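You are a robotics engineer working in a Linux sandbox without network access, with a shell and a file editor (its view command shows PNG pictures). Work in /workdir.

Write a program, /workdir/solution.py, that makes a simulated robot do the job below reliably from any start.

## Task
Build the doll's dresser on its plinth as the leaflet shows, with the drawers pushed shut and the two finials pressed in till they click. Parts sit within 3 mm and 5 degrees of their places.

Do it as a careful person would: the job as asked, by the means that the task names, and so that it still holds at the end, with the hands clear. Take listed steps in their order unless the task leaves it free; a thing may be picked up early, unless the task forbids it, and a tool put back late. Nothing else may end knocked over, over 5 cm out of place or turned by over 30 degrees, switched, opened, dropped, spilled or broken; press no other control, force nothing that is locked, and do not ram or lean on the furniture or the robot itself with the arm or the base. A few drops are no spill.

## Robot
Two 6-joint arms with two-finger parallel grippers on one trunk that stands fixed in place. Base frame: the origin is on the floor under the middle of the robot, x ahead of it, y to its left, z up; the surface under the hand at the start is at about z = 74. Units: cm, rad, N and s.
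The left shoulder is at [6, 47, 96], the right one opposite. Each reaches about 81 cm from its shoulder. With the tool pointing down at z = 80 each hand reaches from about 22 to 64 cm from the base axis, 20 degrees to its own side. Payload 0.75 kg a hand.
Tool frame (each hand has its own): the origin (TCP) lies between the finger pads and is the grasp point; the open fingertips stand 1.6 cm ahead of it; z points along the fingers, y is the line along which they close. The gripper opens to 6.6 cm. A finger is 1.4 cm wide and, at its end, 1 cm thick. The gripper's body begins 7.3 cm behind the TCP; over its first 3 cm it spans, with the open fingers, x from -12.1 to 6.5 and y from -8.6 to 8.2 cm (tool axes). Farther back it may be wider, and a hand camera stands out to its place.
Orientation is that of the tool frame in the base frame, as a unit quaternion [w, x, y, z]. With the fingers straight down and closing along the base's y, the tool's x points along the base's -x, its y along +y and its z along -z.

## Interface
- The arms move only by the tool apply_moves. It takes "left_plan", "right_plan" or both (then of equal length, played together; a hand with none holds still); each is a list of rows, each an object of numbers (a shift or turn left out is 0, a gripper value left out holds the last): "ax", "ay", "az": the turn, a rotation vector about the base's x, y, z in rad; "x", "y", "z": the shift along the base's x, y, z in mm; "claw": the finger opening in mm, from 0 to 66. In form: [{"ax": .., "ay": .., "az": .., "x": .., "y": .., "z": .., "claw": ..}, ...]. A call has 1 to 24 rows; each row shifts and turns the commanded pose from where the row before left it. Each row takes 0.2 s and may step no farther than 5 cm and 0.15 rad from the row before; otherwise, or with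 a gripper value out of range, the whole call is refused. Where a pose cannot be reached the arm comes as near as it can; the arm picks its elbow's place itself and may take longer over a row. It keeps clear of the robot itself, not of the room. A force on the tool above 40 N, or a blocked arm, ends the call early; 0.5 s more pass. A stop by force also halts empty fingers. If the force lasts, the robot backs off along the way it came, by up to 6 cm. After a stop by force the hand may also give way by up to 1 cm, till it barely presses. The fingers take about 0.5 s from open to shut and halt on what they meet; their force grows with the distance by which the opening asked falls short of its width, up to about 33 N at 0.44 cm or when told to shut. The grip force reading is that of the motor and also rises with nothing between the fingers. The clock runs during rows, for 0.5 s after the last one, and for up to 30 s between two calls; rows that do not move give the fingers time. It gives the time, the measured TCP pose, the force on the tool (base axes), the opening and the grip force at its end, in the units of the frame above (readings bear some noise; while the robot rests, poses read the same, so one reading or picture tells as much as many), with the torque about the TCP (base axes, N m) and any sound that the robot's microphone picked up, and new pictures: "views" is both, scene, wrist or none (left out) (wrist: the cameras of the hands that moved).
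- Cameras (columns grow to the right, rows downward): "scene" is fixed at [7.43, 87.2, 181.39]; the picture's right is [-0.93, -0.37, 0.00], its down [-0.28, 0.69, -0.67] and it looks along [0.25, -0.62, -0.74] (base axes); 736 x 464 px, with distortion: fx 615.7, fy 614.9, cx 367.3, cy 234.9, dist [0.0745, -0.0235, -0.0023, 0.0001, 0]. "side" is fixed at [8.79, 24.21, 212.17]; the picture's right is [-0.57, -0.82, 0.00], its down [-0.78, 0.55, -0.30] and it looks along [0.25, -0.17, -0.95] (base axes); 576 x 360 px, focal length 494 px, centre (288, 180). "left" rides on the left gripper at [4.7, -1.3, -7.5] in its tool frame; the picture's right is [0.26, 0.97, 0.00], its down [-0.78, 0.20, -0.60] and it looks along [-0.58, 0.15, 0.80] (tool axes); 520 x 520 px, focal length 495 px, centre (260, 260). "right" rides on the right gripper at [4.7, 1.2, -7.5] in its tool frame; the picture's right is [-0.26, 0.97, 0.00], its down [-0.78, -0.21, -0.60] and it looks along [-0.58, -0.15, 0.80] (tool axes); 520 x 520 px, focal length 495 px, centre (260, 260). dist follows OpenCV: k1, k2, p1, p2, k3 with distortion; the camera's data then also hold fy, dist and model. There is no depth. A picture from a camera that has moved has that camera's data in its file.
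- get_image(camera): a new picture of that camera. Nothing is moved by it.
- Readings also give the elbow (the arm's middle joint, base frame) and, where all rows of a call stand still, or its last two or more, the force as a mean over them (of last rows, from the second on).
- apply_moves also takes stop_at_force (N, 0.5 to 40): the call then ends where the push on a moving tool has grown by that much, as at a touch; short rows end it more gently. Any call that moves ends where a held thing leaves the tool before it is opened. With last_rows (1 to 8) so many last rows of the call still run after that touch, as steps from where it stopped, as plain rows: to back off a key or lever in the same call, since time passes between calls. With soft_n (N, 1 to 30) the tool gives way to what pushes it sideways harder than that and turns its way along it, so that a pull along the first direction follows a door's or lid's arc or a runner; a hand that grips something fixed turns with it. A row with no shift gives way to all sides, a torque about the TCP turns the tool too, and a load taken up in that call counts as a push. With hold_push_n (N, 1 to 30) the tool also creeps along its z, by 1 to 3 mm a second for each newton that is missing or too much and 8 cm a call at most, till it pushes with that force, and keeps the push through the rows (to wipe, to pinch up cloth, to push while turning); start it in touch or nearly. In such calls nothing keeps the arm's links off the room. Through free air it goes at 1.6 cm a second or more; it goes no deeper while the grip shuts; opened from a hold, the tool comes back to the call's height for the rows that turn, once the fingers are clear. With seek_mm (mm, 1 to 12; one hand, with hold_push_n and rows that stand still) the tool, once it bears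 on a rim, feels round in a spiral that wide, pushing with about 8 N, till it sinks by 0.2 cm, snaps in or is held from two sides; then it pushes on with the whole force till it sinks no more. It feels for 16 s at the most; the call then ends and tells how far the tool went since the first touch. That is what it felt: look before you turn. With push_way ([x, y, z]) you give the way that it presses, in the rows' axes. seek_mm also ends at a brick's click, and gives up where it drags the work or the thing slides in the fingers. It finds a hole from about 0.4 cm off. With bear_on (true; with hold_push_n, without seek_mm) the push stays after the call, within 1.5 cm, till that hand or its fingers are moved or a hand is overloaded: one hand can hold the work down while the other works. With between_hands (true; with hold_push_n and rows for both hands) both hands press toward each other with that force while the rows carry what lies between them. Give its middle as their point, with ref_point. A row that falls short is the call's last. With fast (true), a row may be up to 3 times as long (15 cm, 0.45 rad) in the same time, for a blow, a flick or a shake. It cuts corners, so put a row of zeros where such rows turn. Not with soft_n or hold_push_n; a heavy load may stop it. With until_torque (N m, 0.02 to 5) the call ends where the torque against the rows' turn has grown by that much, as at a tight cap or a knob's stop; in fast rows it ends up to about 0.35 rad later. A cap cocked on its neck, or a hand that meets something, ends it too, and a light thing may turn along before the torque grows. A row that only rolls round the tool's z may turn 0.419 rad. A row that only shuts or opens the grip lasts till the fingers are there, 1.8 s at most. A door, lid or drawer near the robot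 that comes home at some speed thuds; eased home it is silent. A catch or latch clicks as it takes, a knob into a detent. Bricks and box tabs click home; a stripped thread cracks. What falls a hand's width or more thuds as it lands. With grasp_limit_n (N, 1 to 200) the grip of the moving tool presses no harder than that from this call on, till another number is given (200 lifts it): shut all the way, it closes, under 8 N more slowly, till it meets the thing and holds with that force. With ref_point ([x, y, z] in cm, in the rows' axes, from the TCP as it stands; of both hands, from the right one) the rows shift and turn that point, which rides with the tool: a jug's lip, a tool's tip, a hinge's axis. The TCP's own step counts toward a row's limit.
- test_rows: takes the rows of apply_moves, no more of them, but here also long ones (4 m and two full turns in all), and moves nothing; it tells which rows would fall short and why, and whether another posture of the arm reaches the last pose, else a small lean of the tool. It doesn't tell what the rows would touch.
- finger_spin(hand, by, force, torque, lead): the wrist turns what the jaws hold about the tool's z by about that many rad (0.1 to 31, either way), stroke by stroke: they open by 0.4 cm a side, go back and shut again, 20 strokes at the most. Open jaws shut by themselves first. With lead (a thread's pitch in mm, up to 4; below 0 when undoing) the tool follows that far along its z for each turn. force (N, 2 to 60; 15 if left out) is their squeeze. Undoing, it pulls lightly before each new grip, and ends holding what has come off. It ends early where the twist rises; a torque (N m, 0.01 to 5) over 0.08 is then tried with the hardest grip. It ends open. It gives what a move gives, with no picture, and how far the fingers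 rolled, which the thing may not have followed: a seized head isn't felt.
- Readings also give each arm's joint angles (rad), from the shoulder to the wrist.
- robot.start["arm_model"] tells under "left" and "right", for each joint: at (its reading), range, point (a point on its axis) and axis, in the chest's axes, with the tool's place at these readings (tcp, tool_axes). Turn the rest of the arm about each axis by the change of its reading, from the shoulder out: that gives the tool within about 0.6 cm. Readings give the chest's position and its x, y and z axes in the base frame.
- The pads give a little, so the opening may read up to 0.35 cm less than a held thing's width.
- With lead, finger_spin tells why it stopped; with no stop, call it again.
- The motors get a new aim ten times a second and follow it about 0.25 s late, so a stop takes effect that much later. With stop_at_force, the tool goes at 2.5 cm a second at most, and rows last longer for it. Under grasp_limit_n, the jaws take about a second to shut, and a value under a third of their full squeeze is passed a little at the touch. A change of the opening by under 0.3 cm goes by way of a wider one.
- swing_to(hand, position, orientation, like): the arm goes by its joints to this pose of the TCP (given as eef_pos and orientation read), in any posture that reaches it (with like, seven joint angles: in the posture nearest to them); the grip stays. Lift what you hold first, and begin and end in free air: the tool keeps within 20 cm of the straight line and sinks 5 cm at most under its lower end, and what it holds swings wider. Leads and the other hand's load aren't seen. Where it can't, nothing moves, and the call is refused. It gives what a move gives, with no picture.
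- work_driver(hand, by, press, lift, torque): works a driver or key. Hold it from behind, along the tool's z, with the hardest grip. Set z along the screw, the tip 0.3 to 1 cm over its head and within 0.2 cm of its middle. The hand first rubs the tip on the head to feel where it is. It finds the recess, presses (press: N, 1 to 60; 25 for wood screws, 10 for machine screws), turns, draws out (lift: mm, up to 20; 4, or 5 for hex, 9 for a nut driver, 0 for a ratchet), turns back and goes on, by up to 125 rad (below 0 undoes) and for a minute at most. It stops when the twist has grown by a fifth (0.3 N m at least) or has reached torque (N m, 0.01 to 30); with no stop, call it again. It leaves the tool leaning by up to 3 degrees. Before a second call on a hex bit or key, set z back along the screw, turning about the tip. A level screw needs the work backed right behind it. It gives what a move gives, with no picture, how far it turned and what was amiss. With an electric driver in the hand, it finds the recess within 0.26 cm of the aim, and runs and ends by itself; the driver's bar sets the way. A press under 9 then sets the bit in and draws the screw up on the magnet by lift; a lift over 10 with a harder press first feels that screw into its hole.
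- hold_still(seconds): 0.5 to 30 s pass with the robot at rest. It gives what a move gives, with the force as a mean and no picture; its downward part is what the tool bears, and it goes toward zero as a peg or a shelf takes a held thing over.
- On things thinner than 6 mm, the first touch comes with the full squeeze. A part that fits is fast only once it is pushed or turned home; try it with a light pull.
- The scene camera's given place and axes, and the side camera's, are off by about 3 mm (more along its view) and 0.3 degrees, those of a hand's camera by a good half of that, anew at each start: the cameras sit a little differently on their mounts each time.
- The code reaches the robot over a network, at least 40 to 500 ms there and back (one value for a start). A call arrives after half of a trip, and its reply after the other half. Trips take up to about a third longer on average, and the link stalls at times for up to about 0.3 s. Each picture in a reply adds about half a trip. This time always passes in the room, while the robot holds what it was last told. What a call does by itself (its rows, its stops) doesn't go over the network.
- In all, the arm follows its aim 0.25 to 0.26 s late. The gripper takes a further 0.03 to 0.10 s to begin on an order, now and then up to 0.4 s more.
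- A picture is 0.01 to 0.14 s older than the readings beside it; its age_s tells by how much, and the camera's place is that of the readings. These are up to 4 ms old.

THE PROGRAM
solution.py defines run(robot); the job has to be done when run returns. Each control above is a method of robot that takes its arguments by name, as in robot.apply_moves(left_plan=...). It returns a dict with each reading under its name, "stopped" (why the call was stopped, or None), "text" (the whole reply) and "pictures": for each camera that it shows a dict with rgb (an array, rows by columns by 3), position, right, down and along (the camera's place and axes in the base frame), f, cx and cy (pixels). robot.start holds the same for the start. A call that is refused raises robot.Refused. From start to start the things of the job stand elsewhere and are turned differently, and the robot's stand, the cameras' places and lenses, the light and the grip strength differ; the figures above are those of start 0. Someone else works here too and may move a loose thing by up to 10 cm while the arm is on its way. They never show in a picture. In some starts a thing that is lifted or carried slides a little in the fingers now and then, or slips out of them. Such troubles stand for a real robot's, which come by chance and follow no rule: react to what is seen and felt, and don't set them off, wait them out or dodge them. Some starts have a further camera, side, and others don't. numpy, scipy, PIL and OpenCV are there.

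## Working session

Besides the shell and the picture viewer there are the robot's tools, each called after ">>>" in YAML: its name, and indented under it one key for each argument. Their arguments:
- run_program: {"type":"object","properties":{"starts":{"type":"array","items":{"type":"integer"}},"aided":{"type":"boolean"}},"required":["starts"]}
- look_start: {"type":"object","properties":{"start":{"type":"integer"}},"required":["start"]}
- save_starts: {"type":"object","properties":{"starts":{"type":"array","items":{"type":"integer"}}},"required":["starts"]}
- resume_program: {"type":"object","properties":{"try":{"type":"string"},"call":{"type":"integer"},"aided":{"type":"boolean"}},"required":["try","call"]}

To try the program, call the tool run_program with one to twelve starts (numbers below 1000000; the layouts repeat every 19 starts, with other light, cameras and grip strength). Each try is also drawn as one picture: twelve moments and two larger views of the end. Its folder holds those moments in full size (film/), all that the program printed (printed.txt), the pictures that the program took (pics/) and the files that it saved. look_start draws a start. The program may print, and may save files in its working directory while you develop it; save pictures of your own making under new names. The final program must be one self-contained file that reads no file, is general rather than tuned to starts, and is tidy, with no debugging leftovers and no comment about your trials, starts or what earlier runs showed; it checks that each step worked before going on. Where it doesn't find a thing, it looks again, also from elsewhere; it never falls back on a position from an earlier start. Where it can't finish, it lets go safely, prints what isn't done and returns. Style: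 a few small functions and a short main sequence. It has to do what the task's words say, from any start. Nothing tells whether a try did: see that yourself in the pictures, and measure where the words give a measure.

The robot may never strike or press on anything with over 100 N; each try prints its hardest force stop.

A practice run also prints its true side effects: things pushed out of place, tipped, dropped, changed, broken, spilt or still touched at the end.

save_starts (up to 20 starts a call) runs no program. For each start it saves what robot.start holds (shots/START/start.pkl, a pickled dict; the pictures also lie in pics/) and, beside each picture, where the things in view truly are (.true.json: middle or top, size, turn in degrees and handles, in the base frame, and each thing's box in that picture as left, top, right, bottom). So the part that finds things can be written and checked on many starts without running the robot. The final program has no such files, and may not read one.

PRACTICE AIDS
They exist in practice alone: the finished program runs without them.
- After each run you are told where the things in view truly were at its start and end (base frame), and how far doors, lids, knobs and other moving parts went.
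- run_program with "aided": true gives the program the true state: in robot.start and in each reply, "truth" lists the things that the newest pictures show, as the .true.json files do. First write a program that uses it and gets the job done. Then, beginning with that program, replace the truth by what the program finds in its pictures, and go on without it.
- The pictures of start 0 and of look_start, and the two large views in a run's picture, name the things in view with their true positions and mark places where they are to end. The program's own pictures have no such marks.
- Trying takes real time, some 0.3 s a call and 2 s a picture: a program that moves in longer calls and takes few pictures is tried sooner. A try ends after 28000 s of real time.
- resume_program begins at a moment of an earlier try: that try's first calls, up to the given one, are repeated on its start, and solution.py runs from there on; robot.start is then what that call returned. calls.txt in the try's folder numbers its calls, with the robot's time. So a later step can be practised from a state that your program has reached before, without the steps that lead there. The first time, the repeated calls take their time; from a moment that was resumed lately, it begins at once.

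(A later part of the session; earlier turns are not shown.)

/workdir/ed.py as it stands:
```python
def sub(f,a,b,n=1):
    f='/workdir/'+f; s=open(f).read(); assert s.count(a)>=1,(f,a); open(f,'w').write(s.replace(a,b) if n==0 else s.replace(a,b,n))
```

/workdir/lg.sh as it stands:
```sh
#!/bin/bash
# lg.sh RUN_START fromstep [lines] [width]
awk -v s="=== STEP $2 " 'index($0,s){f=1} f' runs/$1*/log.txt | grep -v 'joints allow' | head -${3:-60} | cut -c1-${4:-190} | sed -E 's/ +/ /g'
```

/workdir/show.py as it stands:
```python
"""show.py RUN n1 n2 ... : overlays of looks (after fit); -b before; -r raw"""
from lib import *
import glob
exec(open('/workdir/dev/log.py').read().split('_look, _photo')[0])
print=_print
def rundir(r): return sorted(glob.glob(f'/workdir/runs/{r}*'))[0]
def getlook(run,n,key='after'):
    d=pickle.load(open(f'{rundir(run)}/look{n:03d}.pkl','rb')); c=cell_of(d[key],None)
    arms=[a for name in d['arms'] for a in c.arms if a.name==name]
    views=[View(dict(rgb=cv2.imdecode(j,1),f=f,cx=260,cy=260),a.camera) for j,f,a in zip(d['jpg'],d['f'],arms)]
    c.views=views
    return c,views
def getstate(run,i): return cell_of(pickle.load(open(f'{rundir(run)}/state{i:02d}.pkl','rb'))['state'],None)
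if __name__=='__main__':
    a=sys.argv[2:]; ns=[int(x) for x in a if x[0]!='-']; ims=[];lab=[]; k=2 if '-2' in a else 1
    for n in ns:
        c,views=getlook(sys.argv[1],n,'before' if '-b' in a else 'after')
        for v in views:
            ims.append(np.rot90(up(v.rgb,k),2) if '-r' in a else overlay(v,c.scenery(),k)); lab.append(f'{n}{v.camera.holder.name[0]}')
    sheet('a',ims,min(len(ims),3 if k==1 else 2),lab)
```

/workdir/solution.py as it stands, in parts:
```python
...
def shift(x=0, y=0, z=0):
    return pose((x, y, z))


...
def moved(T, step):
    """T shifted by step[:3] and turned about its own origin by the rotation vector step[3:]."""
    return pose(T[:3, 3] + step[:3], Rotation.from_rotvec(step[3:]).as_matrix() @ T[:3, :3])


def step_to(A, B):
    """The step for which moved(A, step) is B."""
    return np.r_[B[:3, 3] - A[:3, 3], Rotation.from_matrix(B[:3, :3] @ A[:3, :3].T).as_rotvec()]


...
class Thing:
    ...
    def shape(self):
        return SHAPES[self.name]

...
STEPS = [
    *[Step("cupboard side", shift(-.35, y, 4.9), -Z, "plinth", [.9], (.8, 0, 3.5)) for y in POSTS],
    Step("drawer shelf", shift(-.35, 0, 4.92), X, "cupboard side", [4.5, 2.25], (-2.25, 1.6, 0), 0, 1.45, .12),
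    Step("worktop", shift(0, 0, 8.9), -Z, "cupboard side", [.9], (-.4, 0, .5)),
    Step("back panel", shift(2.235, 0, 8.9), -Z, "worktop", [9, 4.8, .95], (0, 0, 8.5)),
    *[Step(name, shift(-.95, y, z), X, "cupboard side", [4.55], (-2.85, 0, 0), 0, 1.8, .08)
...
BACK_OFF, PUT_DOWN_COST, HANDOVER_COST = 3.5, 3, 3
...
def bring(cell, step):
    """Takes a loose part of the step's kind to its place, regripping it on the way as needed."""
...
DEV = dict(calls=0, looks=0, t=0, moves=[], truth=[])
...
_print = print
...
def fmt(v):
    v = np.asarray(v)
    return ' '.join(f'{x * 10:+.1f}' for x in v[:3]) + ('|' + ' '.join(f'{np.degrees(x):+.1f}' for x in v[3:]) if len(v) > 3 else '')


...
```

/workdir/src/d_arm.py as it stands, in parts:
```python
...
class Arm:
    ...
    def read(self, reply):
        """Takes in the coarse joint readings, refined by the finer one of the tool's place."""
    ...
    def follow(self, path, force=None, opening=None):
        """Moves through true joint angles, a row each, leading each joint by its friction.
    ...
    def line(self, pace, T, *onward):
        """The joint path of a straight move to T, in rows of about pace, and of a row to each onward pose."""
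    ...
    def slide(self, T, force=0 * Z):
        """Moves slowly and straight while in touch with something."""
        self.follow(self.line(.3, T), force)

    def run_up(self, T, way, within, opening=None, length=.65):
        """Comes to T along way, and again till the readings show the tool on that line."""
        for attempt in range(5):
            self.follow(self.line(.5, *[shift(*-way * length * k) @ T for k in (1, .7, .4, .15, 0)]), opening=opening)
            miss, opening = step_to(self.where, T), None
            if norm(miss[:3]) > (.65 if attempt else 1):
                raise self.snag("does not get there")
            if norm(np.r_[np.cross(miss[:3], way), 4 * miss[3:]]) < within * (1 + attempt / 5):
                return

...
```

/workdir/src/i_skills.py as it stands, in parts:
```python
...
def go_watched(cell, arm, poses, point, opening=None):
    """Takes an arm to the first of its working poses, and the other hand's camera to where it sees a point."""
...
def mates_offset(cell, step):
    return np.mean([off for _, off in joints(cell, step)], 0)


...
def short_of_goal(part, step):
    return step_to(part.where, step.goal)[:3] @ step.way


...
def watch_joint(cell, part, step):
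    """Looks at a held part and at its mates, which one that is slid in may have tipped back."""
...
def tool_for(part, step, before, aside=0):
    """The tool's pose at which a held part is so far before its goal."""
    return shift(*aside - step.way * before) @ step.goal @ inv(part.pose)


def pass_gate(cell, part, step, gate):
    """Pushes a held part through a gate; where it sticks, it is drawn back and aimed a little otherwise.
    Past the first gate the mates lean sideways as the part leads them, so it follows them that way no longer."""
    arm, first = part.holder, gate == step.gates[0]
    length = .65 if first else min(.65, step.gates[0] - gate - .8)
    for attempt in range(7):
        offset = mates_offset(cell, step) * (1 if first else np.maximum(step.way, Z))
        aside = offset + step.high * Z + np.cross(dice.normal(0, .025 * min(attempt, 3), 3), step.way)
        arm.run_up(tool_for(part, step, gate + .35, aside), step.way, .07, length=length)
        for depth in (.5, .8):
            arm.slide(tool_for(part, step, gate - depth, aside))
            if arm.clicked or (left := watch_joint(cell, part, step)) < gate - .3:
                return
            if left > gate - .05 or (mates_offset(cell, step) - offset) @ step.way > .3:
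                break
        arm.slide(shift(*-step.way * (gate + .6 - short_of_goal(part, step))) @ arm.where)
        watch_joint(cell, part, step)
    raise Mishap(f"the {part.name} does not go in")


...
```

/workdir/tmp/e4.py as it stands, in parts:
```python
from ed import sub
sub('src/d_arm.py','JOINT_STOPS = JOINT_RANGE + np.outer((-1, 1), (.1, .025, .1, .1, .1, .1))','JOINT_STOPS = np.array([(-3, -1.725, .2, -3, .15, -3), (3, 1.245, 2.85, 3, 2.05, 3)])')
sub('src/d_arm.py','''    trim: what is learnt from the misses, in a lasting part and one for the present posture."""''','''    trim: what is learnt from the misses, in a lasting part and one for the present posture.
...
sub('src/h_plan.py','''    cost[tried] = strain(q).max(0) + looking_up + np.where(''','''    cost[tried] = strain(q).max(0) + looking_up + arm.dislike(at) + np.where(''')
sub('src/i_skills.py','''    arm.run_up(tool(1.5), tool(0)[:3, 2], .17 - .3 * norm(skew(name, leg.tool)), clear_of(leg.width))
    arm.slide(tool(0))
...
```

```bash
cd /workdir; for d in runs/*; do [ -f $d/log.txt ] && echo "$d $(tail -1 $d/log.txt | cut -c1-80)"; done | tail -50; grep -n "STEP\|gate" runs/019_start38/log.txt | tail -30
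```

```text
runs/010_start0 [169 312s] real 581 cpu 44
runs/010_start2 [144 267s] real 503 cpu 41
runs/010_start4 [486 998s] real 1949 cpu 109
runs/010_start7 [202 347s] real 701 cpu 55
runs/011_start2 [181 202s] real 165 cpu 1
runs/011_start4 [181 223s] real 185 cpu 1
runs/012_start19 [786 1817s] real 2949 cpu 284
runs/012_start20 [714 1601s] real 2517 cpu 262
runs/012_start21 [598 1419s] real 2259 cpu 217
runs/012_start22 [143 320s] real 527 cpu 49
runs/012_start23 [274 568s] real 1432 cpu 113
runs/012_start24 [285 597s] real 1180 cpu 77
runs/012_start25 [132 332s] real 544 cpu 87
runs/012_start26 [213 412s] real 981 cpu 81
runs/012_start28 [765 1640s] real 2751 cpu 248
runs/012_start34 [322 925s] real 1534 cpu 242
runs/012_start35 [518 1160s] real 2141 cpu 276
runs/012_start37 [368 803s] real 1469 cpu 174
runs/013_start2 [248 404s] real 285 cpu 14
runs/014_start0 [198 357s] real 287 cpu 12
runs/018_start38 [37 100s] real 150 cpu 16
runs/019_start38 [596 1593s] real 2659 cpu 299
runs/019_start39 [639 1626s] real 2586 cpu 229
runs/019_start40 [714 1664s] real 2836 cpu 273
runs/019_start41 [799 2363s] real 4319 cpu 1079
runs/019_start42 [480 1252s] real 1912 cpu 169
runs/019_start43 [701 1723s] real 2953 cpu 263
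runs/019_start44 [291 682s] real 1218 cpu 125
runs/019_start45 [687 1527s] real 2553 cpu 233
runs/019_start47 [451 1205s] real 2003 cpu 369
runs/019_start53 [951 2703s] real 4268 cpu 594
runs/019_start55 [584 1391s] real 2241 cpu 244
runs/019_start56 [714 1749s] real 3164 cpu 437
runs/fake0_start0 [59 114s] real 15 cpu 16
runs/fake1_start1 [631 1288s] real 204 cpu 202
runs/fake3_start3 [638 1249s] real 139 cpu 139
runs/fake4_start4 [242 424s] real 42 cpu 41
runs/fake6_start6 [764 1624s] real 294 cpu 291
1:[1 0s] === STEP 0 cupboard side
17:[19 58s] pass_gate 0.9
29:[29 74s] === STEP 1 cupboard side
39:[42 114s] pass_gate 0.9
53:[54 149s] === STEP 2 cupboard side
63:[64 174s] pass_gate 0.9
76:[75 192s] === STEP 3 drawer shelf
118:[119 318s] pass_gate 4.5
125:[125 330s] pass_gate 2.25
150:[148 381s] === STEP 4 worktop
161:[160 414s] pass_gate 0.9
187:[182 451s] === STEP 5 back panel
197:[196 496s] pass_gate 9
204:[202 507s] pass_gate 4.8
209:[206 514s] pass_gate 0.95
222:[216 531s] === STEP 6 red drawer
232:[230 579s] pass_gate 4.55
258:[256 634s] === STEP 7 red drawer
278:[275 685s] pass_gate 4.55
304:[302 746s] === STEP 8 blue drawer
316:[317 794s] pass_gate 4.55
355:[352 878s] === STEP 9 blue drawer
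380:[381 968s] pass_gate 4.55
403:[404 1018s] === STEP 10 rack side
414:[417 1059s] pass_gate 0.9
426:[427 1074s] === STEP 11 rack side
436:[439 1113s] pass_gate 0.9
448:[449 1128s] === STEP 12 plate shelf
470:[475 1208s] pass_gate 2.4
477:[480 1222s] pass_gate 1.2
```

```bash
cd /workdir; ./lg.sh 019_start38 12 90 190
```

```text
[449 1128s] === STEP 12 plate shelf
[449 1128s] take plate shelf at [-17.5 -18.2 1.1] right w2.4 at [ 0. -4.8 0. ] z[ 0. 0.1 -0.99] cam[ 0. -1. -0.1]
[452 1140s] look78 r -0.4 +0.1 -1.1|+0.4 -0.1 -0.6 all 618/636
[452 1140s] plate shelf 244/247 at [-17.54 -18.18 1.11] [ 0.2 0. -0.1] changed -0.4 +0.2 +0.1|+0.2 +0.0 -0.1 true-est +0.4 -0.2 -0.1 yaw 0 tilt 0
[453 1143s] r move +0.9 +2.7 -18.4 miss -1.0 -0.8 -0.0|-0.3 +0.1 +0.3 F [-3.7, -3.6, 3.1] open 3.39/0.1 
[454 1146s] r move +1.0 +2.4 -14.9 miss -0.7 -0.9 +0.2|-0.3 +0.1 +0.2 F [-5.4, -6.0, 2.8] open 3.39/0.0 
[456 1151s] r move -0.0 +0.0 +27.0 miss -0.1 -1.4 -0.9|-0.5 +0.1 +0.2 F [-0.8, -1.6, -6.9] open 2.3/24.1 
[456 1151s] hand_over 
[459 1160s] look79 r -0.5 +0.6 +1.0|+0.0 -0.1 +0.6 all 454/528
[459 1160s] plate shelf 180/225 at [-14.33 -0.78 8.46] [ 36.9 54.3 -60.2] changed -1.0 -0.5 +0.2|-0.1 -0.5 +0.7 true-est +0.3 -0.2 +0.4 yaw -67 tilt 62
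[459 1160s] take plate shelf at [-14.33 -0.78 8.46] left w0.6 at [-0.9 1.5 0. ] z[1. 0. 0.] cam[ 0. -1. 0.]
[462 1165s] look80 l -0.3 -0.3 -0.6|+0.1 +0.2 -0.3 r +0.1 +0.1 +0.1|-0.0 -0.0 -0.0 all 1377/1501
[462 1165s] plate shelf 299/347 at [-14.3 -0.68 8.51] [ 37. 54.1 -60. ] changed +0.0 +0.1 +0.0|+0.1 +0.0 -0.1 true-est +0.0 -0.2 -0.1 yaw -67 tilt 62
[463 1170s] l move +6.7 -5.4 -15.2 miss -0.5 -0.3 -0.1|-0.0 -0.3 -0.1 F [-5.9, 6.1, 0.9] open 1.6/0.0 
[464 1172s] l move +3.5 -5.6 -12.9 miss -0.8 -0.2 +1.6|-0.2 +0.2 -0.2 F [-5.4, 5.4, 2.7] open 1.6/0.0 
[467 1178s] r move +2.9 -10.2 +5.6 miss +1.3 -0.2 -0.1|+0.0 -0.2 +0.2 F [8.7, 10.1, -6.3] open 3.4/0.0 
[468 1180s] r move +5.6 -19.6 +10.7 miss +0.8 -0.2 -0.9|+0.1 +0.0 -0.0 F [9.1, 8.7, -4.3] open 3.4/0.0 
[468 1180s] fit_in plate shelf to [ 0.8 0. 12.15]
[475 1208s] look81 l +0.6 -1.6 +1.0|-0.3 +0.1 -0.3 r -0.4 +0.0 +1.1|+0.0 -0.1 +0.1 all 644/790
[475 1208s] plate shelf 90/150 togo 3.38 off -31.5 -0.7 +2.0|-0.6 -0.9 +2.7 changed -2.8 +0.1 +3.7|+0.6 -3.4 -0.0 true-est +0.5 -0.3 -0.5 yaw 3 tilt 1
[475 1208s] REFOUND plate shelf 90/150 -> 95/144 by -0.2 +0.0 +0.1|+0.0 -0.0 +0.1 true-est +0.4 -0.5 -0.5 yaw 3 tilt 1
[475 1208s] REFOUND rack side 22/41 -> 28/43 by -0.4 -0.4 -0.1|+0.0 +0.3 -0.0 true-est +0.8 +0.3 +0.2 yaw -1 tilt 0
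[475 1208s] pass_gate 2.4
[476 1218s] l move +3.9 +1.6 -0.7 miss +0.2 -1.0 -0.2|-0.3 +0.1 -0.3 F [-2.6, 2.6, -2.1] open 0.49/24.2 
[477 1220s] l move -0.2 +1.0 +0.2 miss +0.2 +0.5 +0.4|-0.2 -0.3 +0.1 F [-4.5, 7.0, 4.8] open 0.49/23.9 
[478 1222s] l move +8.3 -0.5 -0.4 miss -1.2 -1.0 -0.3|-0.0 +0.0 -0.1 F [-5.2, 6.8, 3.1] open 0.49/24.3 
[480 1222s] look82 l -0.2 +0.0 -0.2|+0.1 -0.1 -0.0 r -0.0 +0.1 +0.2|-0.0 +0.0 +0.0 all 590/710
[480 1222s] plate shelf 84/137 togo 2.04 off -20.6 -0.7 +0.3|+0.2 -0.1 -0.1 changed -0.3 +0.0 +0.4|+0.0 -0.0 +0.1 true-est -0.4 -0.3 +0.2 yaw 0 tilt 1
[480 1222s] REFOUND rack side 25/44 -> 24/31 by -0.5 -0.6 +0.1|+0.3 +0.3 +0.1 true-est +0.6 +0.0 +0.0 yaw -1 tilt 1
[480 1222s] pass_gate 1.2
[481 1232s] l move +4.6 +0.7 +0.7 miss -0.7 -1.5 +0.2|+0.2 -0.2 -0.3 F [-4.9, 5.2, 3.4] open 0.49/24.1 
[482 1234s] l move +0.7 +1.5 -0.2 miss -1.0 +0.9 +0.2|-0.1 +0.3 +0.2 F [-6.0, 7.6, 3.7] open 0.49/23.8 
[483 1237s] l move +1.0 -0.9 -0.2 miss -0.7 +0.4 -0.2|+0.1 -0.3 -0.0 F [-5.8, 6.8, 4.4] open 0.49/24.4 
[484 1239s] l move +9.2 -0.4 +0.2 miss -1.2 -0.6 -0.6|+0.1 +0.1 -0.1 F [-5.9, 6.8, 4.8] open 0.49/24.3 
[486 1239s] look83 l -0.5 -0.3 +0.0|-0.0 -0.1 -0.0 r -0.2 +0.1 -0.4|-0.0 -0.0 +0.0 all 514/625
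[486 1239s] plate shelf 101/129 togo 0.94 off -9.1 -0.9 +0.4|+0.1 +0.1 -0.1 changed -0.1 +0.0 +0.2|-0.1 -0.0 +0.1 true-est +0.1 -0.1 +0.1 yaw 0 tilt 1
[486 1239s] mate rack side [ 0.8 -6.2 13.4] 80/105 off +0.4 -0.7 +0.2|+1.5 +1.2 +0.2 true-est -0.4 -1.3 -0.2 yaw -1 tilt 2
[487 1243s] l move +4.5 +0.8 +0.6 miss -0.7 -1.1 -0.2|-0.0 +0.0 -0.2 F [-5.6, 7.8, 4.5] open 0.49/23.5 
[489 1243s] look84 l -0.8 +0.4 -1.5|+0.1 +0.0 +0.1 r -1.1 +0.2 -1.1|-0.1 +0.0 +0.1 all 464/636
[489 1243s] plate shelf 77/122 togo 0.74 off -6.6 -0.4 -0.7|+0.1 +0.1 +0.1 changed -0.3 -0.1 -0.5|-0.1 -0.1 +0.1 true-est +1.6 -1.6 +1.2 yaw 0 tilt 1
[489 1243s] mate worktop [0. 0. 8.9] 187/209 off +1.3 -0.2 +0.1|+0.1 +2.4 -0.1 true-est +2.7 -0.8 +0.9 yaw -1 tilt 3
[489 1243s] mate back panel [2.23 0. 8.9 ] 53/59 off +0.3 -1.9 +0.0|-0.2 +0.1 -0.1 true-est +3.4 +0.9 -0.0 yaw 0 tilt 2
[489 1243s] mate rack side [ 0.8 -6.2 13.4] 84/107 off +1.1 -2.2 +0.2|+2.0 +1.8 +0.5 true-est +2.9 +0.2 -0.2 yaw -1 tilt 3
[489 1243s] mate rack side [ 0.8 6.2 13.4] 3/24 off +0.6 -2.2 +0.0|-0.7 -0.3 +0.2 true-est +5.4 -0.8 -0.0 yaw -1 tilt 4
[489 1243s] let_go 
[491 1254s] l move -12.0 +0.7 +0.1 miss -0.3 -0.5 -0.9|+0.1 +0.1 -0.0 F [5.8, -7.6, -6.6] open 1.62/0.0 
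[492 1256s] l move -23.0 +1.4 +0.2 miss +0.2 -0.0 -0.4|+0.1 -0.1 +0.1 F [5.4, -7.7, -7.0] open 1.62/0.2 
[492 1256s] seat 
[494 1256s] look85 l +0.6 -0.5 +1.6|-0.0 -0.2 +0.0 r +0.9 -0.1 +1.0|+0.1 -0.1 -0.2 all 526/842 MISSED plate shelf 17/185
[494 1256s] plate shelf 17/185 togo 0.42 off -4.8 +0.0 -0.1|-2.7 -0.1 +0.0 changed +1.8 +0.4 +0.6|-2.8 -0.2 -0.1 true-est -30.2 -6.0 -3.4 yaw 21 tilt 3
[494 1256s] mate rack side [ 0.8 -6.2 13.4] 70/93 off -0.9 +3.2 -0.1|-2.1 -0.8 +0.2 true-est -0.1 -1.2 +0.1 yaw 0 tilt 3
[494 1256s] view_dresser 
[499 1272s] look86 l +0.5 +0.5 +0.3|+0.0 +0.2 -0.1 r +0.4 -0.4 -0.8|+0.0 +0.3 -0.1 all 1667/2190 MISSED plate shelf 21/242
[499 1272s] plate shelf 21/242 togo 0.59 off -6.7 +1.7 +0.1|-0.4 +0.1 -0.1 changed -1.9 +1.6 +0.1|+2.3 +0.1 -0.1 true-est -25.3 -2.7 -13.6 yaw 16 tilt 11
[499 1272s] mate rack side [ 0.8 -6.2 13.4] 90/108 off -1.8 +2.0 -0.0|-2.7 -1.0 +0.1 true-est -0.2 +0.0 +0.0 yaw 0 tilt 3
[499 1272s] search ['plate shelf'] -> []
[499 1272s] search ['plate shelf'] -> []
[499 1272s] MISHAP in seat the plate shelf is not in its joints
[499 1272s] PRINT Trying again: the plate shelf is not in its joints.
[499 1272s] recover 
[499 1272s] look_down_on -7 22
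[501 1289s] look87 l -0.0 +0.4 -1.4|+0.2 +0.2 +0.1 all 528/608
[501 1289s] search ['plate shelf'] -> []
[501 1289s] look_down_on -7 -24
[503 1297s] look88 r +0.2 +0.7 +0.5|+0.1 +0.0 +0.0 all 702/830
[503 1297s] search ['plate shelf'] -> []
[503 1297s] look_down_on -9 3
[505 1302s] look89 l -0.3 +0.1 +1.3|-0.1 -0.1 +0.1 all 623/703
[505 1302s] search ['plate shelf'] -> []
[505 1302s] look_down_on -7 -8
[507 1314s] look90 r -0.4 -0.3 -1.2|-0.1 -0.0 +0.0 all 832/938
[507 1314s] search ['plate shelf'] -> []
[507 1314s] look_down_on 4 20
[509 1320s] look91 l -0.2 -0.3 -1.1|-0.1 +0.1 +0.0 all 526/551
[509 1320s] search ['plate shelf'] -> []
[509 1320s] look_down_on 4 -20
[511 1324s] look92 r +0.0 -0.2 +1.7|+0.1 -0.0 +0.1 all 511/581
[511 1324s] search ['plate shelf'] -> []
[511 1324s] look_down_on -18 26
[513 1330s] look93 l +0.6 +0.1 -0.2|+0.0 -0.0 +0.1 all 420/482
[513 1330s] search ['plate shelf'] -> []
[513 1330s] look_down_on -18 -26
[515 1336s] look94 r -0.3 -0.0 -0.1|-0.0 +0.0 -0.1 all 522/637
[515 1336s] search ['plate shelf'] -> []
[515 1336s] look_down_on -18 0
[517 1340s] look95 l +0.6 -0.1 +1.9|-0.1 -0.1 -0.2 all 710/800
[517 1340s] search ['plate shelf'] -> []
[517 1340s] look_down_on 6 0
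[519 1350s] look96 l +0.1 -0.4 -0.5|+0.0 +0.2 +0.1 all 663/915
[519 1350s] search ['plate shelf'] -> ['plate shelf [-2.77 2.13 1.7 ] [ 0. -0. -180.] true-est +3.7 -22.3 +91.0 yaw 16 tilt 11']
```

```bash
cd /workdir; sed -n 446,452p runs/019_start38/calls.txt | cut -c1-150; sed -n 670,676p runs/019_start41/calls.txt | cut -c1-150; grep "STEP 15" runs/019_start41/log.txt; cat ed.py; sed -n 1,65p src/a_math.py
```

```text
446 1126.5 s apply_moves
447 1128.5 s apply_moves
448 1128.9 s get_image
449 1129.5 s get_image
450 1135.9 s apply_moves
451 1139.8 s apply_moves
452 1140.1 s get_image
670 1820.6 s apply_moves
671 1822.8 s apply_moves
672 1823.2 s get_image
673 1823.9 s get_image
674 1834.0 s apply_moves
675 1834.4 s get_image
676 1837.7 s apply_moves
[673 1823s] === STEP 15 finial
def sub(f,a,b,n=1):
    f='/workdir/'+f; s=open(f).read(); assert s.count(a)>=1,(f,a); open(f,'w').write(s.replace(a,b) if n==0 else s.replace(a,b,n))
"""Builds the doll's dresser. Units: cm, rad, N. Poses are 4 x 4 matrices in the kit's frame:
origin on the mat under the plinth, x towards the dresser's back, y to the left, z up."""
import collections
import contextlib
import functools
import itertools
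import re

import cv2
import numpy as np
from scipy.linalg import block_diag
from scipy.sparse.csgraph import dijkstra
from scipy.spatial.transform import Rotation

inv, norm = np.linalg.inv, np.linalg.norm
X, Y, Z = np.eye(3)
dice = np.random.default_rng(0)


class Mishap(Exception):
    """A step went otherwise than planned; it is begun again from what the cameras show."""


# ---------------------------------------------------------------- poses

def pose(at=(0, 0, 0), axes=np.eye(3)):
    T = np.zeros(np.broadcast_shapes(np.shape(at)[:-1], np.shape(axes)[:-2]) + (4, 4))
    T[..., :3, :3], T[..., :3, 3], T[..., 3, 3] = axes, at, 1
    return T


def shift(x=0, y=0, z=0):
    return pose((x, y, z))


def rotation(axis, angle):
    cross, angle = np.cross(np.eye(3), axis), np.asarray(angle)[..., None, None]
    return np.eye(3) + np.sin(angle) * cross + (1 - np.cos(angle)) * (cross @ cross)


def turn(axis, degrees):
    return pose(axes=rotation(axis, np.radians(degrees)))


def moved(T, step):
    """T shifted by step[:3] and turned about its own origin by the rotation vector step[3:]."""
    return pose(T[:3, 3] + step[:3], Rotation.from_rotvec(step[3:]).as_matrix() @ T[:3, :3])


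def step_to(A, B):
    """The step for which moved(A, step) is B."""
    return np.r_[B[:3, 3] - A[:3, 3], Rotation.from_matrix(B[:3, :3] @ A[:3, :3].T).as_rotvec()]


def place(T, points):
    return np.asarray(points) @ np.swapaxes(T[..., :3, :3], -1, -2) + (T[:, None, :3, 3] if T.ndim > 2 else T[:3, 3])


def unit(v):
    return v / np.maximum(norm(v, axis=-1, keepdims=True), 1e-9)


def spread(*sigmas):
    return np.diag(np.square(sigmas, dtype=float))
```

```bash
cd /workdir; cat > tmp/e200.py <<'E'
from ed import sub
sub('src/d_arm.py','''    def run_up(self''','''    def weave(self, T):
        """Slides along x to T, swaying sideways and up and down, so that edges that bear on each other slip past."""
        step, phases = step_to(self.where, T), np.linspace(0, 4 * np.pi, 37)
        poses = [shift(0, .15 * np.sin(a), .14 * np.sin(1.5 * a)) @ moved(self.where, step * min(a / 6, 1)) for a in phases]
        self.follow(self.line(.3, *poses), 0 * Z)

    def run_up(self''')
sub('src/i_skills.py','''            arm.slide(tool_for(part, step, gate - depth, aside))
''','''            (arm.weave if "shelf" in part.name and not first else arm.slide)(tool_for(part, step, gate - depth, aside))
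''')
E
PYTHONPATH=. python3 tmp/e200.py
cat > dev/stir.py <<'E'
def truths():
    out = []
    for t in DEV['truth']:
        if t['name'] in ('rack side', 'dresser worktop') or t['name'] == 'plate shelf' and t['centre'][2] > 85:
            out.append(f"{t['name'][:5]} {np.round(10 * (np.array(t['centre']) - (54.8, 7.5, 76.5))).astype(int).tolist()} t{t['tilt']}")
    return ' '.join(out)


def fit_in(cell, part, step):
    arm, last = part.holder, tool_for(part, step, step.short)
    DEV['part'], DEV['step'] = part, step
    mouth = step.goal[:3, 3] + step.way * ((part.shape.starts @ step.way).max() - step.gates[0])
    go_watched(cell, arm, [tool_for(part, step, step.gates[0] + 1.2), last @ shift(z=-BACK_OFF), last], mouth)
    watch_joint(cell, part, step)
    pass_gate(cell, part, step, step.gates[0])
    gate = step.gates[1]
    for k, (dy, dz) in enumerate([(0, .1), (0, .1), (0, 0), (0, 0), (0, .2), (0, .2), (.12, .1), (.12, .1), (-.12, .1), (-.12, .1), (0, -.08), (0, -.08), (.15, .18), (-.15, 0)]):
        aside = mates_offset(cell, step) * (1, 0, 1) + (0, dy, dz)
        arm.run_up(tool_for(part, step, gate + .35, aside), step.way, .07, length=.4)
        (arm.slide if k % 2 == 0 and k < 12 else arm.weave)(tool_for(part, step, gate - .5, aside))
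        left = watch_joint(cell, part, step)
        _print(k, 'slide' if k % 2 == 0 and k < 12 else 'weave', dy, dz, f'left {left:.2f} off', fmt(mates_offset(cell, step)), 'part', fmt(step_to(step.goal, part.where)), '|', truths())
        arm.slide(shift(*-step.way * (gate + .6 - short_of_goal(part, step))) @ arm.where)
        watch_joint(cell, part, step)
        _print('      back', truths())
    raise SystemError


def dev_go(cell, index):
    bring(cell, STEPS[index])
E
python3 resume.py 019_start38:12 dev/stir.py; python3 -c "import ast;ast.parse(open('solution.py').read())"
```

```text
2237 lines
019_start38 call 449
```

>>> resume_program:
  try: "019_start38"
  call: 449
  aided: true

```text
start 38: the program ran to its end; ended at 1500 s after 154 calls; force stops 0; side effects: dr ledge0 is still touched; picture: runs/020_start38/film.png
truly, at the start (base frame, cm): cupboard side middle [37.7, 20.0, 81.1], turned -90.0 degrees; cupboard side middle [37.7, 24.7, 81.1], turned -90.0 degrees; cupboard side middle [37.7, 29.4, 81.1], turned -90.0 degrees; drawer shelf middle [50.5, -10.7, 77.6], turned -90.0 degrees; dresser worktop middle [59.2, -10.7, 77.8], turned -90.0 degrees; back panel middle [60.8, 33.0, 85.0], turned -90.0 degrees; red doll drawer middle [44.5, 11.7, 78.0], turned -108.0 degrees; red doll drawer middle [46.3, 29.0, 78.0], turned -63.0 degrees; blue doll drawer middle [45.5, -23.3, 78.0], turned -90.0 degrees; blue doll drawer middle [36.5, -23.3, 78.0], turned -90.0 degrees; rack side middle [37.4, 34.5, 81.6], turned -90.0 degrees; rack side middle [37.4, 39.0, 81.6], turned -90.0 degrees; plate shelf middle [36.5, -10.7, 77.6], turned -90.0 degrees; plate shelf middle [54.9, 29.0, 77.6], turned -90.0 degrees;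 cornice middle [43.0, -10.7, 77.8], turned -90.0 degrees; finial middle [54.5, -23.3, 78.3], turned -90.0 degrees
truly, at the end (base frame, cm): cupboard side middle [53.7, 1.3, 81.4], turned -90.0 degrees; cupboard side middle [53.7, 7.5, 81.4], turned -90.0 degrees; cupboard side middle [53.7, 13.7, 81.4], turned -90.0 degrees; drawer shelf middle [53.7, 7.5, 81.4], turned -90.0 degrees; dresser worktop middle [54.0, 7.4, 85.4], turned -90.0 degrees; back panel middle [56.3, 7.4, 85.4], turned -90.0 degrees; red doll drawer middle [53.0, 10.6, 79.4], turned -90.0 degrees; red doll drawer middle [53.0, 4.4, 79.4], turned -90.0 degrees; blue doll drawer middle [53.1, 4.4, 83.2], turned -90.0 degrees; blue doll drawer middle [53.1, 10.6, 83.2], turned -90.0 degrees; rack side middle [54.4, 1.3, 90.0], turned -90.0 degrees; rack side middle [54.8, 13.6, 89.9], turned -89.0 degrees; plate shelf middle [53.0, 7.4, 88.6], turned -90.0 degrees; plate shelf middle [54.9, 29.0, 77.6], turned -90.0 degrees; cornice middle [43.1, -10.7, 77.8], turned -90.0 degrees; finial middle [54.5, -23.3, 78.3], turned -90.0 degrees
-1, 62, 134] t0 plate [-18, 1, 121] t1
7 weave 0.12 0.1 left 1.24 off +3.2 +0.1 +0.6 part -8.9 +1.7 +0.4|+0.2 -0.4 -0.2 | dress [-5, 0, 89] t2 rack  [3, -62, 134] t2 rack  [5, 61, 134] t3 plate [-8, 1, 122] t1
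      back dress [-7, 0, 89] t0 rack  [0, -62, 134] t0 rack  [-1, 62, 134] t0 plate [-17, 4, 121] t1
8 slide -0.12 0.1 left 1.17 off +2.6 -1.0 +0.6 part -8.9 -1.9 +1.9|-0.2 +0.0 -0.2 | dress [-6, 0, 89] t1 rack  [3, -65, 134] t4 rack  [3, 59, 134] t4 plate [-8, -2, 123] t1
      back dress [-7, 0, 89] t0 rack  [0, -63, 134] t0 rack  [-6, 61, 136] t7 plate [-18, -1, 123] t1
9 weave -0.12 0.1 left 0.88 off +1.7 -0.5 +0.6 part -6.8 -1.3 +1.2|+0.1 -0.0 -0.2 | dress [-7, 0, 89] t0 rack  [2, -64, 135] t4 rack  [2, 60, 134] t3 plate [-6, -2, 122] t1
      back dress [-7, 0, 89] t0 rack  [-5, -63, 135] t6 rack  [0, 61, 134] t0 plate [-17, -1, 121] t1
10 slide 0 -0.08 left 0.89 off +0.7 -0.6 +0.1 part -7.9 -0.6 -0.8|-0.3 -0.1 -0.1 | dress [-7, -1, 89] t1 rack  [0, -63, 134] t1 rack  [8, 61, 135] t9 plate [-7, -1, 120] t1
      back dress [-7, 0, 89] t0 rack  [0, -64, 134] t1 rack  [0, 60, 134] t1 plate [-17, -1, 120] t1
11 weave 0 -0.08 left 1.08 off +1.2 -0.1 +0.2 part -9.3 -0.8 -0.2|+0.1 -0.5 -0.0 | dress [-6, -1, 89] t1 rack  [1, -63, 134] t1 rack  [3, 61, 134] t1 plate [-9, -1, 121] t1
      back dress [-7, 0, 89] t0 rack  [-1, -62, 134] t0 rack  [0, 62, 134] t0 plate [-18, 0, 120] t1
12 weave 0.15 0.18 left 0.96 off +1.4 +1.2 +0.6 part -8.0 +0.6 +1.7|-0.4 +0.1 -0.1 | dress [-7, 0, 89] t0 rack  [2, -62, 136] t4 rack  [2, 62, 134] t3 plate [-7, 0, 123] t1
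      back dress [-8, 0, 89] t0 rack  [0, -60, 134] t3 rack  [-6, 64, 136] t8 plate [-18, 2, 122] t2
13 weave -0.15 0 left 1.09 off +2.6 -0.5 +0.5 part -7.7 -1.2 +0.3|+0.2 -0.5 +0.2 | dress [-5, -1, 89] t2 rack  [3, -64, 134] t2 rack  [4, 61, 134] t2 plate [-7, -2, 121] t1
      back dress [-8, 0, 89] t0 rack  [-4, -62, 135] t4 rack  [0, 61, 134] t0 plate [-18, -1, 121] t1
[603 1498s] real 1272 cpu 84 step None | n)(Spy(robot))
    ~~~~~~~~~~~~~~~~~~~~~~~~~~~~~~^^^^^^^^^^^^
  File "solution.py", line 2201, in dev_run
    if 'dev_go' in globals(): return dev_go(cell, index)
                                     ~~~~~~^^^^^^^^^^^^^
  File "solution.py", line 2237, in dev_go
    bring(cell, STEPS[index])
    ~~~~~^^^^^^^^^^^^^^^^^^^^
  File "solution.py", line 1855, in bring
    fit_in(cell, part, step)
    ~~~~~~^^^^^^^^^^^^^^^^^^
  File "solution.py", line 2233, in fit_in
    raise SystemError
SystemError
```

```bash
cd /workdir; cat runs/020_start38/printed.txt | head -30 | cut -c1-220
```

```text
0 slide 0 0.1 left 1.16 off +2.5 -0.7 +1.5 part -8.2 -0.9 +1.6|+0.0 -0.2 +0.0 | dress [-7, 0, 89] t0 rack  [5, -65, 135] t7 rack  [3, 60, 134] t4 plate [-8, -2, 123] t1
      back dress [-7, 0, 89] t0 rack  [0, -62, 134] t0 rack  [-6, 62, 136] t7 plate [-19, 0, 123] t1
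1 weave 0 0.1 left 0.75 off -0.0 +1.2 +0.1 part -7.2 +1.0 +0.3|+0.2 -0.2 +0.3 | dress [-7, 0, 89] t0 rack  [0, -62, 134] t1 rack  [0, 62, 134] t1 plate [-7, 0, 121] t1
      back dress [-11, 0, 90] t2 rack  [-10, -60, 136] t8 rack  [-12, 64, 136] t10 plate [-18, 1, 122] t1
2 slide 0 0 left 1.09 off -0.5 +0.7 -0.1 part -11.2 +0.8 -0.4|+0.1 -0.1 +0.1 | dress [-7, 0, 89] t0 rack  [0, -62, 134] t0 rack  [0, 62, 134] t1 plate [-11, 0, 121] t1
      back dress [-8, 0, 89] t0 rack  [-1, -61, 134] t0 rack  [-2, 65, 134] t4 plate [-18, 2, 121] t1
3 weave 0 0 left 0.87 off -0.7 +1.3 -0.2 part -9.3 +1.0 -0.1|+0.2 -0.4 +0.0 | dress [-8, 0, 89] t0 rack  [-1, -61, 134] t2 rack  [-1, 63, 134] t2 plate [-9, 1, 121] t1
      back dress [-8, 0, 89] t0 rack  [-1, -59, 134] t4 rack  [-1, 63, 134] t0 plate [-18, 2, 121] t1
4 slide 0 0.2 left 1.11 off +1.8 +0.4 +1.0 part -8.7 +0.2 +2.4|-0.2 +0.0 -0.2 | dress [-8, 0, 89] t0 rack  [3, -62, 135] t5 rack  [3, 62, 135] t5 plate [-8, 0, 123] t1
      back dress [-8, 0, 89] t0 rack  [0, -61, 134] t1 rack  [-7, 63, 136] t8 plate [-17, 1, 122] t1
5 weave 0 0.2 left 0.89 off +0.8 +0.2 +0.4 part -7.6 -0.9 +1.0|-0.2 -0.1 -0.1 | dress [-7, 0, 89] t0 rack  [1, -63, 135] t3 rack  [0, 61, 134] t1 plate [-7, -1, 122] t1
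      back dress [-7, 0, 89] t0 rack  [0, -63, 134] t1 rack  [-1, 62, 134] t0 plate [-19, -1, 122] t1
6 slide 0.12 0.1 left 0.95 off +1.2 +1.0 +0.6 part -8.3 +0.7 +1.1|+0.1 +0.0 +0.3 | dress [-7, 0, 89] t0 rack  [2, -62, 134] t3 rack  [1, 62, 134] t2 plate [-8, 0, 122] t1
      back dress [-8, 0, 89] t0 rack  [-5, -60, 135] t7 rack  [-1, 62, 134] t0 plate [-18, 1, 121] t1
7 weave 0.12 0.1 left 1.24 off +3.2 +0.1 +0.6 part -8.9 +1.7 +0.4|+0.2 -0.4 -0.2 | dress [-5, 0, 89] t2 rack  [3, -62, 134] t2 rack  [5, 61, 134] t3 plate [-8, 1, 122] t1
      back dress [-7, 0, 89] t0 rack  [0, -62, 134] t0 rack  [-1, 62, 134] t0 plate [-17, 4, 121] t1
8 slide -0.12 0.1 left 1.17 off +2.6 -1.0 +0.6 part -8.9 -1.9 +1.9|-0.2 +0.0 -0.2 | dress [-6, 0, 89] t1 rack  [3, -65, 134] t4 rack  [3, 59, 134] t4 plate [-8, -2, 123] t1
      back dress [-7, 0, 89] t0 rack  [0, -63, 134] t0 rack  [-6, 61, 136] t7 plate [-18, -1, 123] t1
9 weave -0.12 0.1 left 0.88 off +1.7 -0.5 +0.6 part -6.8 -1.3 +1.2|+0.1 -0.0 -0.2 | dress [-7, 0, 89] t0 rack  [2, -64, 135] t4 rack  [2, 60, 134] t3 plate [-6, -2, 122] t1
      back dress [-7, 0, 89] t0 rack  [-5, -63, 135] t6 rack  [0, 61, 134] t0 plate [-17, -1, 121] t1
10 slide 0 -0.08 left 0.89 off +0.7 -0.6 +0.1 part -7.9 -0.6 -0.8|-0.3 -0.1 -0.1 | dress [-7, -1, 89] t1 rack  [0, -63, 134] t1 rack  [8, 61, 135] t9 plate [-7, -1, 120] t1
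      back dress [-7, 0, 89] t0 rack  [0, -64, 134] t1 rack  [0, 60, 134] t1 plate [-17, -1, 120] t1
11 weave 0 -0.08 left 1.08 off +1.2 -0.1 +0.2 part -9.3 -0.8 -0.2|+0.1 -0.5 -0.0 | dress [-6, -1, 89] t1 rack  [1, -63, 134] t1 rack  [3, 61, 134] t1 plate [-9, -1, 121] t1
      back dress [-7, 0, 89] t0 rack  [-1, -62, 134] t0 rack  [0, 62, 134] t0 plate [-18, 0, 120] t1
12 weave 0.15 0.18 left 0.96 off +1.4 +1.2 +0.6 part -8.0 +0.6 +1.7|-0.4 +0.1 -0.1 | dress [-7, 0, 89] t0 rack  [2, -62, 136] t4 rack  [2, 62, 134] t3 plate [-7, 0, 123] t1
      back dress [-8, 0, 89] t0 rack  [0, -60, 134] t3 rack  [-6, 64, 136] t8 plate [-18, 2, 122] t2
13 weave -0.15 0 left 1.09 off +2.6 -0.5 +0.5 part -7.7 -1.2 +0.3|+0.2 -0.5 +0.2 | dress [-5, -1, 89] t2 rack  [3, -64, 134] t2 rack  [4, 61, 134] t2 plate [-7, -2, 121] t1
      back dress [-8, 0, 89] t0 rack  [-4, -62, 135] t4 rack  [0, 61, 134] t0 plate [-18, -1, 121] t1
[603 1498s] real 1272 cpu 84 step None | n)(Spy(robot))
    ~~~~~~~~~~~~~~~~~~~~~~~~~~~~~~^^^^^^^^^^^^
```

```bash
cd /workdir; grep -n "look\|REFOUND\|mate" runs/020_start38/log.txt | sed -n '/look2[2-6] /,+4p' | cut -c1-200 | head -40; cat tmp/ml.py | head -40
```

```text
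138:[558 1393s]  look22 l +0.2 +0.2 +0.0|+0.0 +0.0 +0.0 r -0.1 +0.1 +0.1|-0.0 -0.0 +0.0 all 713/843
140:[558 1393s]         mate drawer shelf [-0.35  0.    4.92] 27/37 off +0.9 -0.5 +0.5|+0.1 +1.5 +0.1 true-est +0.6 +0.5 -0.7 yaw 0 tilt 1
141:[558 1393s]         mate worktop [0.  0.  8.9] 197/217 off +1.4 -0.0 +0.6|+0.3 +0.7 -0.2 true-est +0.6 +0.0 -0.6 yaw 0 tilt 1
142:[558 1393s]         mate back panel [2.23 0.   8.9 ] 79/96 off +1.7 -0.3 -0.2|+0.1 +1.0 +0.1 true-est +1.0 +0.3 +0.2 yaw 0 tilt 1
143:[558 1393s]         mate cupboard side [-0.35 -6.2   4.9 ] 16/18 off +0.9 +0.4 +0.6|-0.6 +1.4 -0.1 true-est +0.6 -0.4 -0.6 yaw 0 tilt 1
151:[561 1400s]  look23 l +0.0 -0.0 +0.1|-0.0 -0.0 -0.0 r -0.1 -0.0 +0.0|-0.0 +0.0 -0.0 all 724/873 MISSED rack side 12/56
156:[567 1418s]  look24 l +0.0 +0.1 -0.1|+0.1 +0.0 -0.0 r +0.0 +0.1 -0.1|-0.0 -0.0 -0.0 all 724/849
158:[567 1418s]         mate rack side [ 0.8 -6.2 13.4] 52/65 off +2.3 -1.0 +0.3|+2.1 +2.1 +0.1 true-est -0.3 -1.0 +0.7 yaw 0 tilt 4
159:[567 1418s]         mate rack side [ 0.8  6.2 13.4] 25/47 off +2.0 -0.8 +0.1|+1.2 +1.3 +0.0 true-est +0.0 -1.2 -0.1 yaw 0 tilt 3
161:[570 1423s]  look25 l -0.2 -0.1 +0.0|-0.0 -0.0 +0.0 r -0.0 -0.1 +0.0|+0.0 +0.0 -0.0 all 749/889
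166:[574 1430s]  look26 l -0.1 +0.1 -0.0|+0.0 -0.0 +0.1 r -0.0 +0.0 +0.0|-0.0 -0.0 +0.0 all 702/824 MISSED rack side 14/45
168:[574 1430s]         mate rack side [ 0.8  6.2 13.4] 14/45 off +1.2 -1.1 +0.1|-0.8 +0.2 +0.1 true-est +6.8 +0.1 +0.9 yaw -1 tilt 9
170:[577 1435s]  look27 l -0.0 +0.0 +0.0|-0.0 -0.0 +0.0 r -0.1 -0.0 +0.2|-0.0 +0.0 +0.0 all 759/887
172:[577 1435s]         mate rack side [ 0.8 -6.2 13.4] 59/66 off -0.8 -0.5 -0.2|+1.4 -0.4 +0.1 true-est +0.8 -1.5 +0.2 yaw 0 tilt 1
175:[582 1449s]  look28 l -0.0 +0.0 +0.0|+0.0 -0.0 +0.0 r +0.0 +0.0 -0.0|-0.0 -0.0 -0.0 all 724/850
"""ml.py [-r|-2|-b] run:look[l|r] ..."""
import sys,re; sys.path.insert(0,'/workdir')
from show import *
ims=[];lab=[]; k=2 if '-2' in sys.argv else 1
for a in [x for x in sys.argv[1:] if x[0]!='-']:
    run,n=a.split(':'); which=n.lstrip('0123456789'); n=int(n.rstrip('lr'))
    c,views=getlook(run,n,'before' if '-b' in sys.argv or '-s' in sys.argv else 'after')
    if '-s' in sys.argv: c.study(views)
    for v in views:
        if which and v.camera.holder.name[0]!=which: continue
        ims.append(np.rot90(up(v.rgb,k),2) if '-r' in sys.argv else overlay(v,c.scenery(),k)); lab.append(f'{run[-2:]}:{n}{v.camera.holder.name[0]}')
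sheet('a',ims,min(len(ims),3 if k==1 else 2),lab)
```

```bash
cd /workdir; python3 tmp/ml.py -2 020_start38:26
```

```text
(no output)
```

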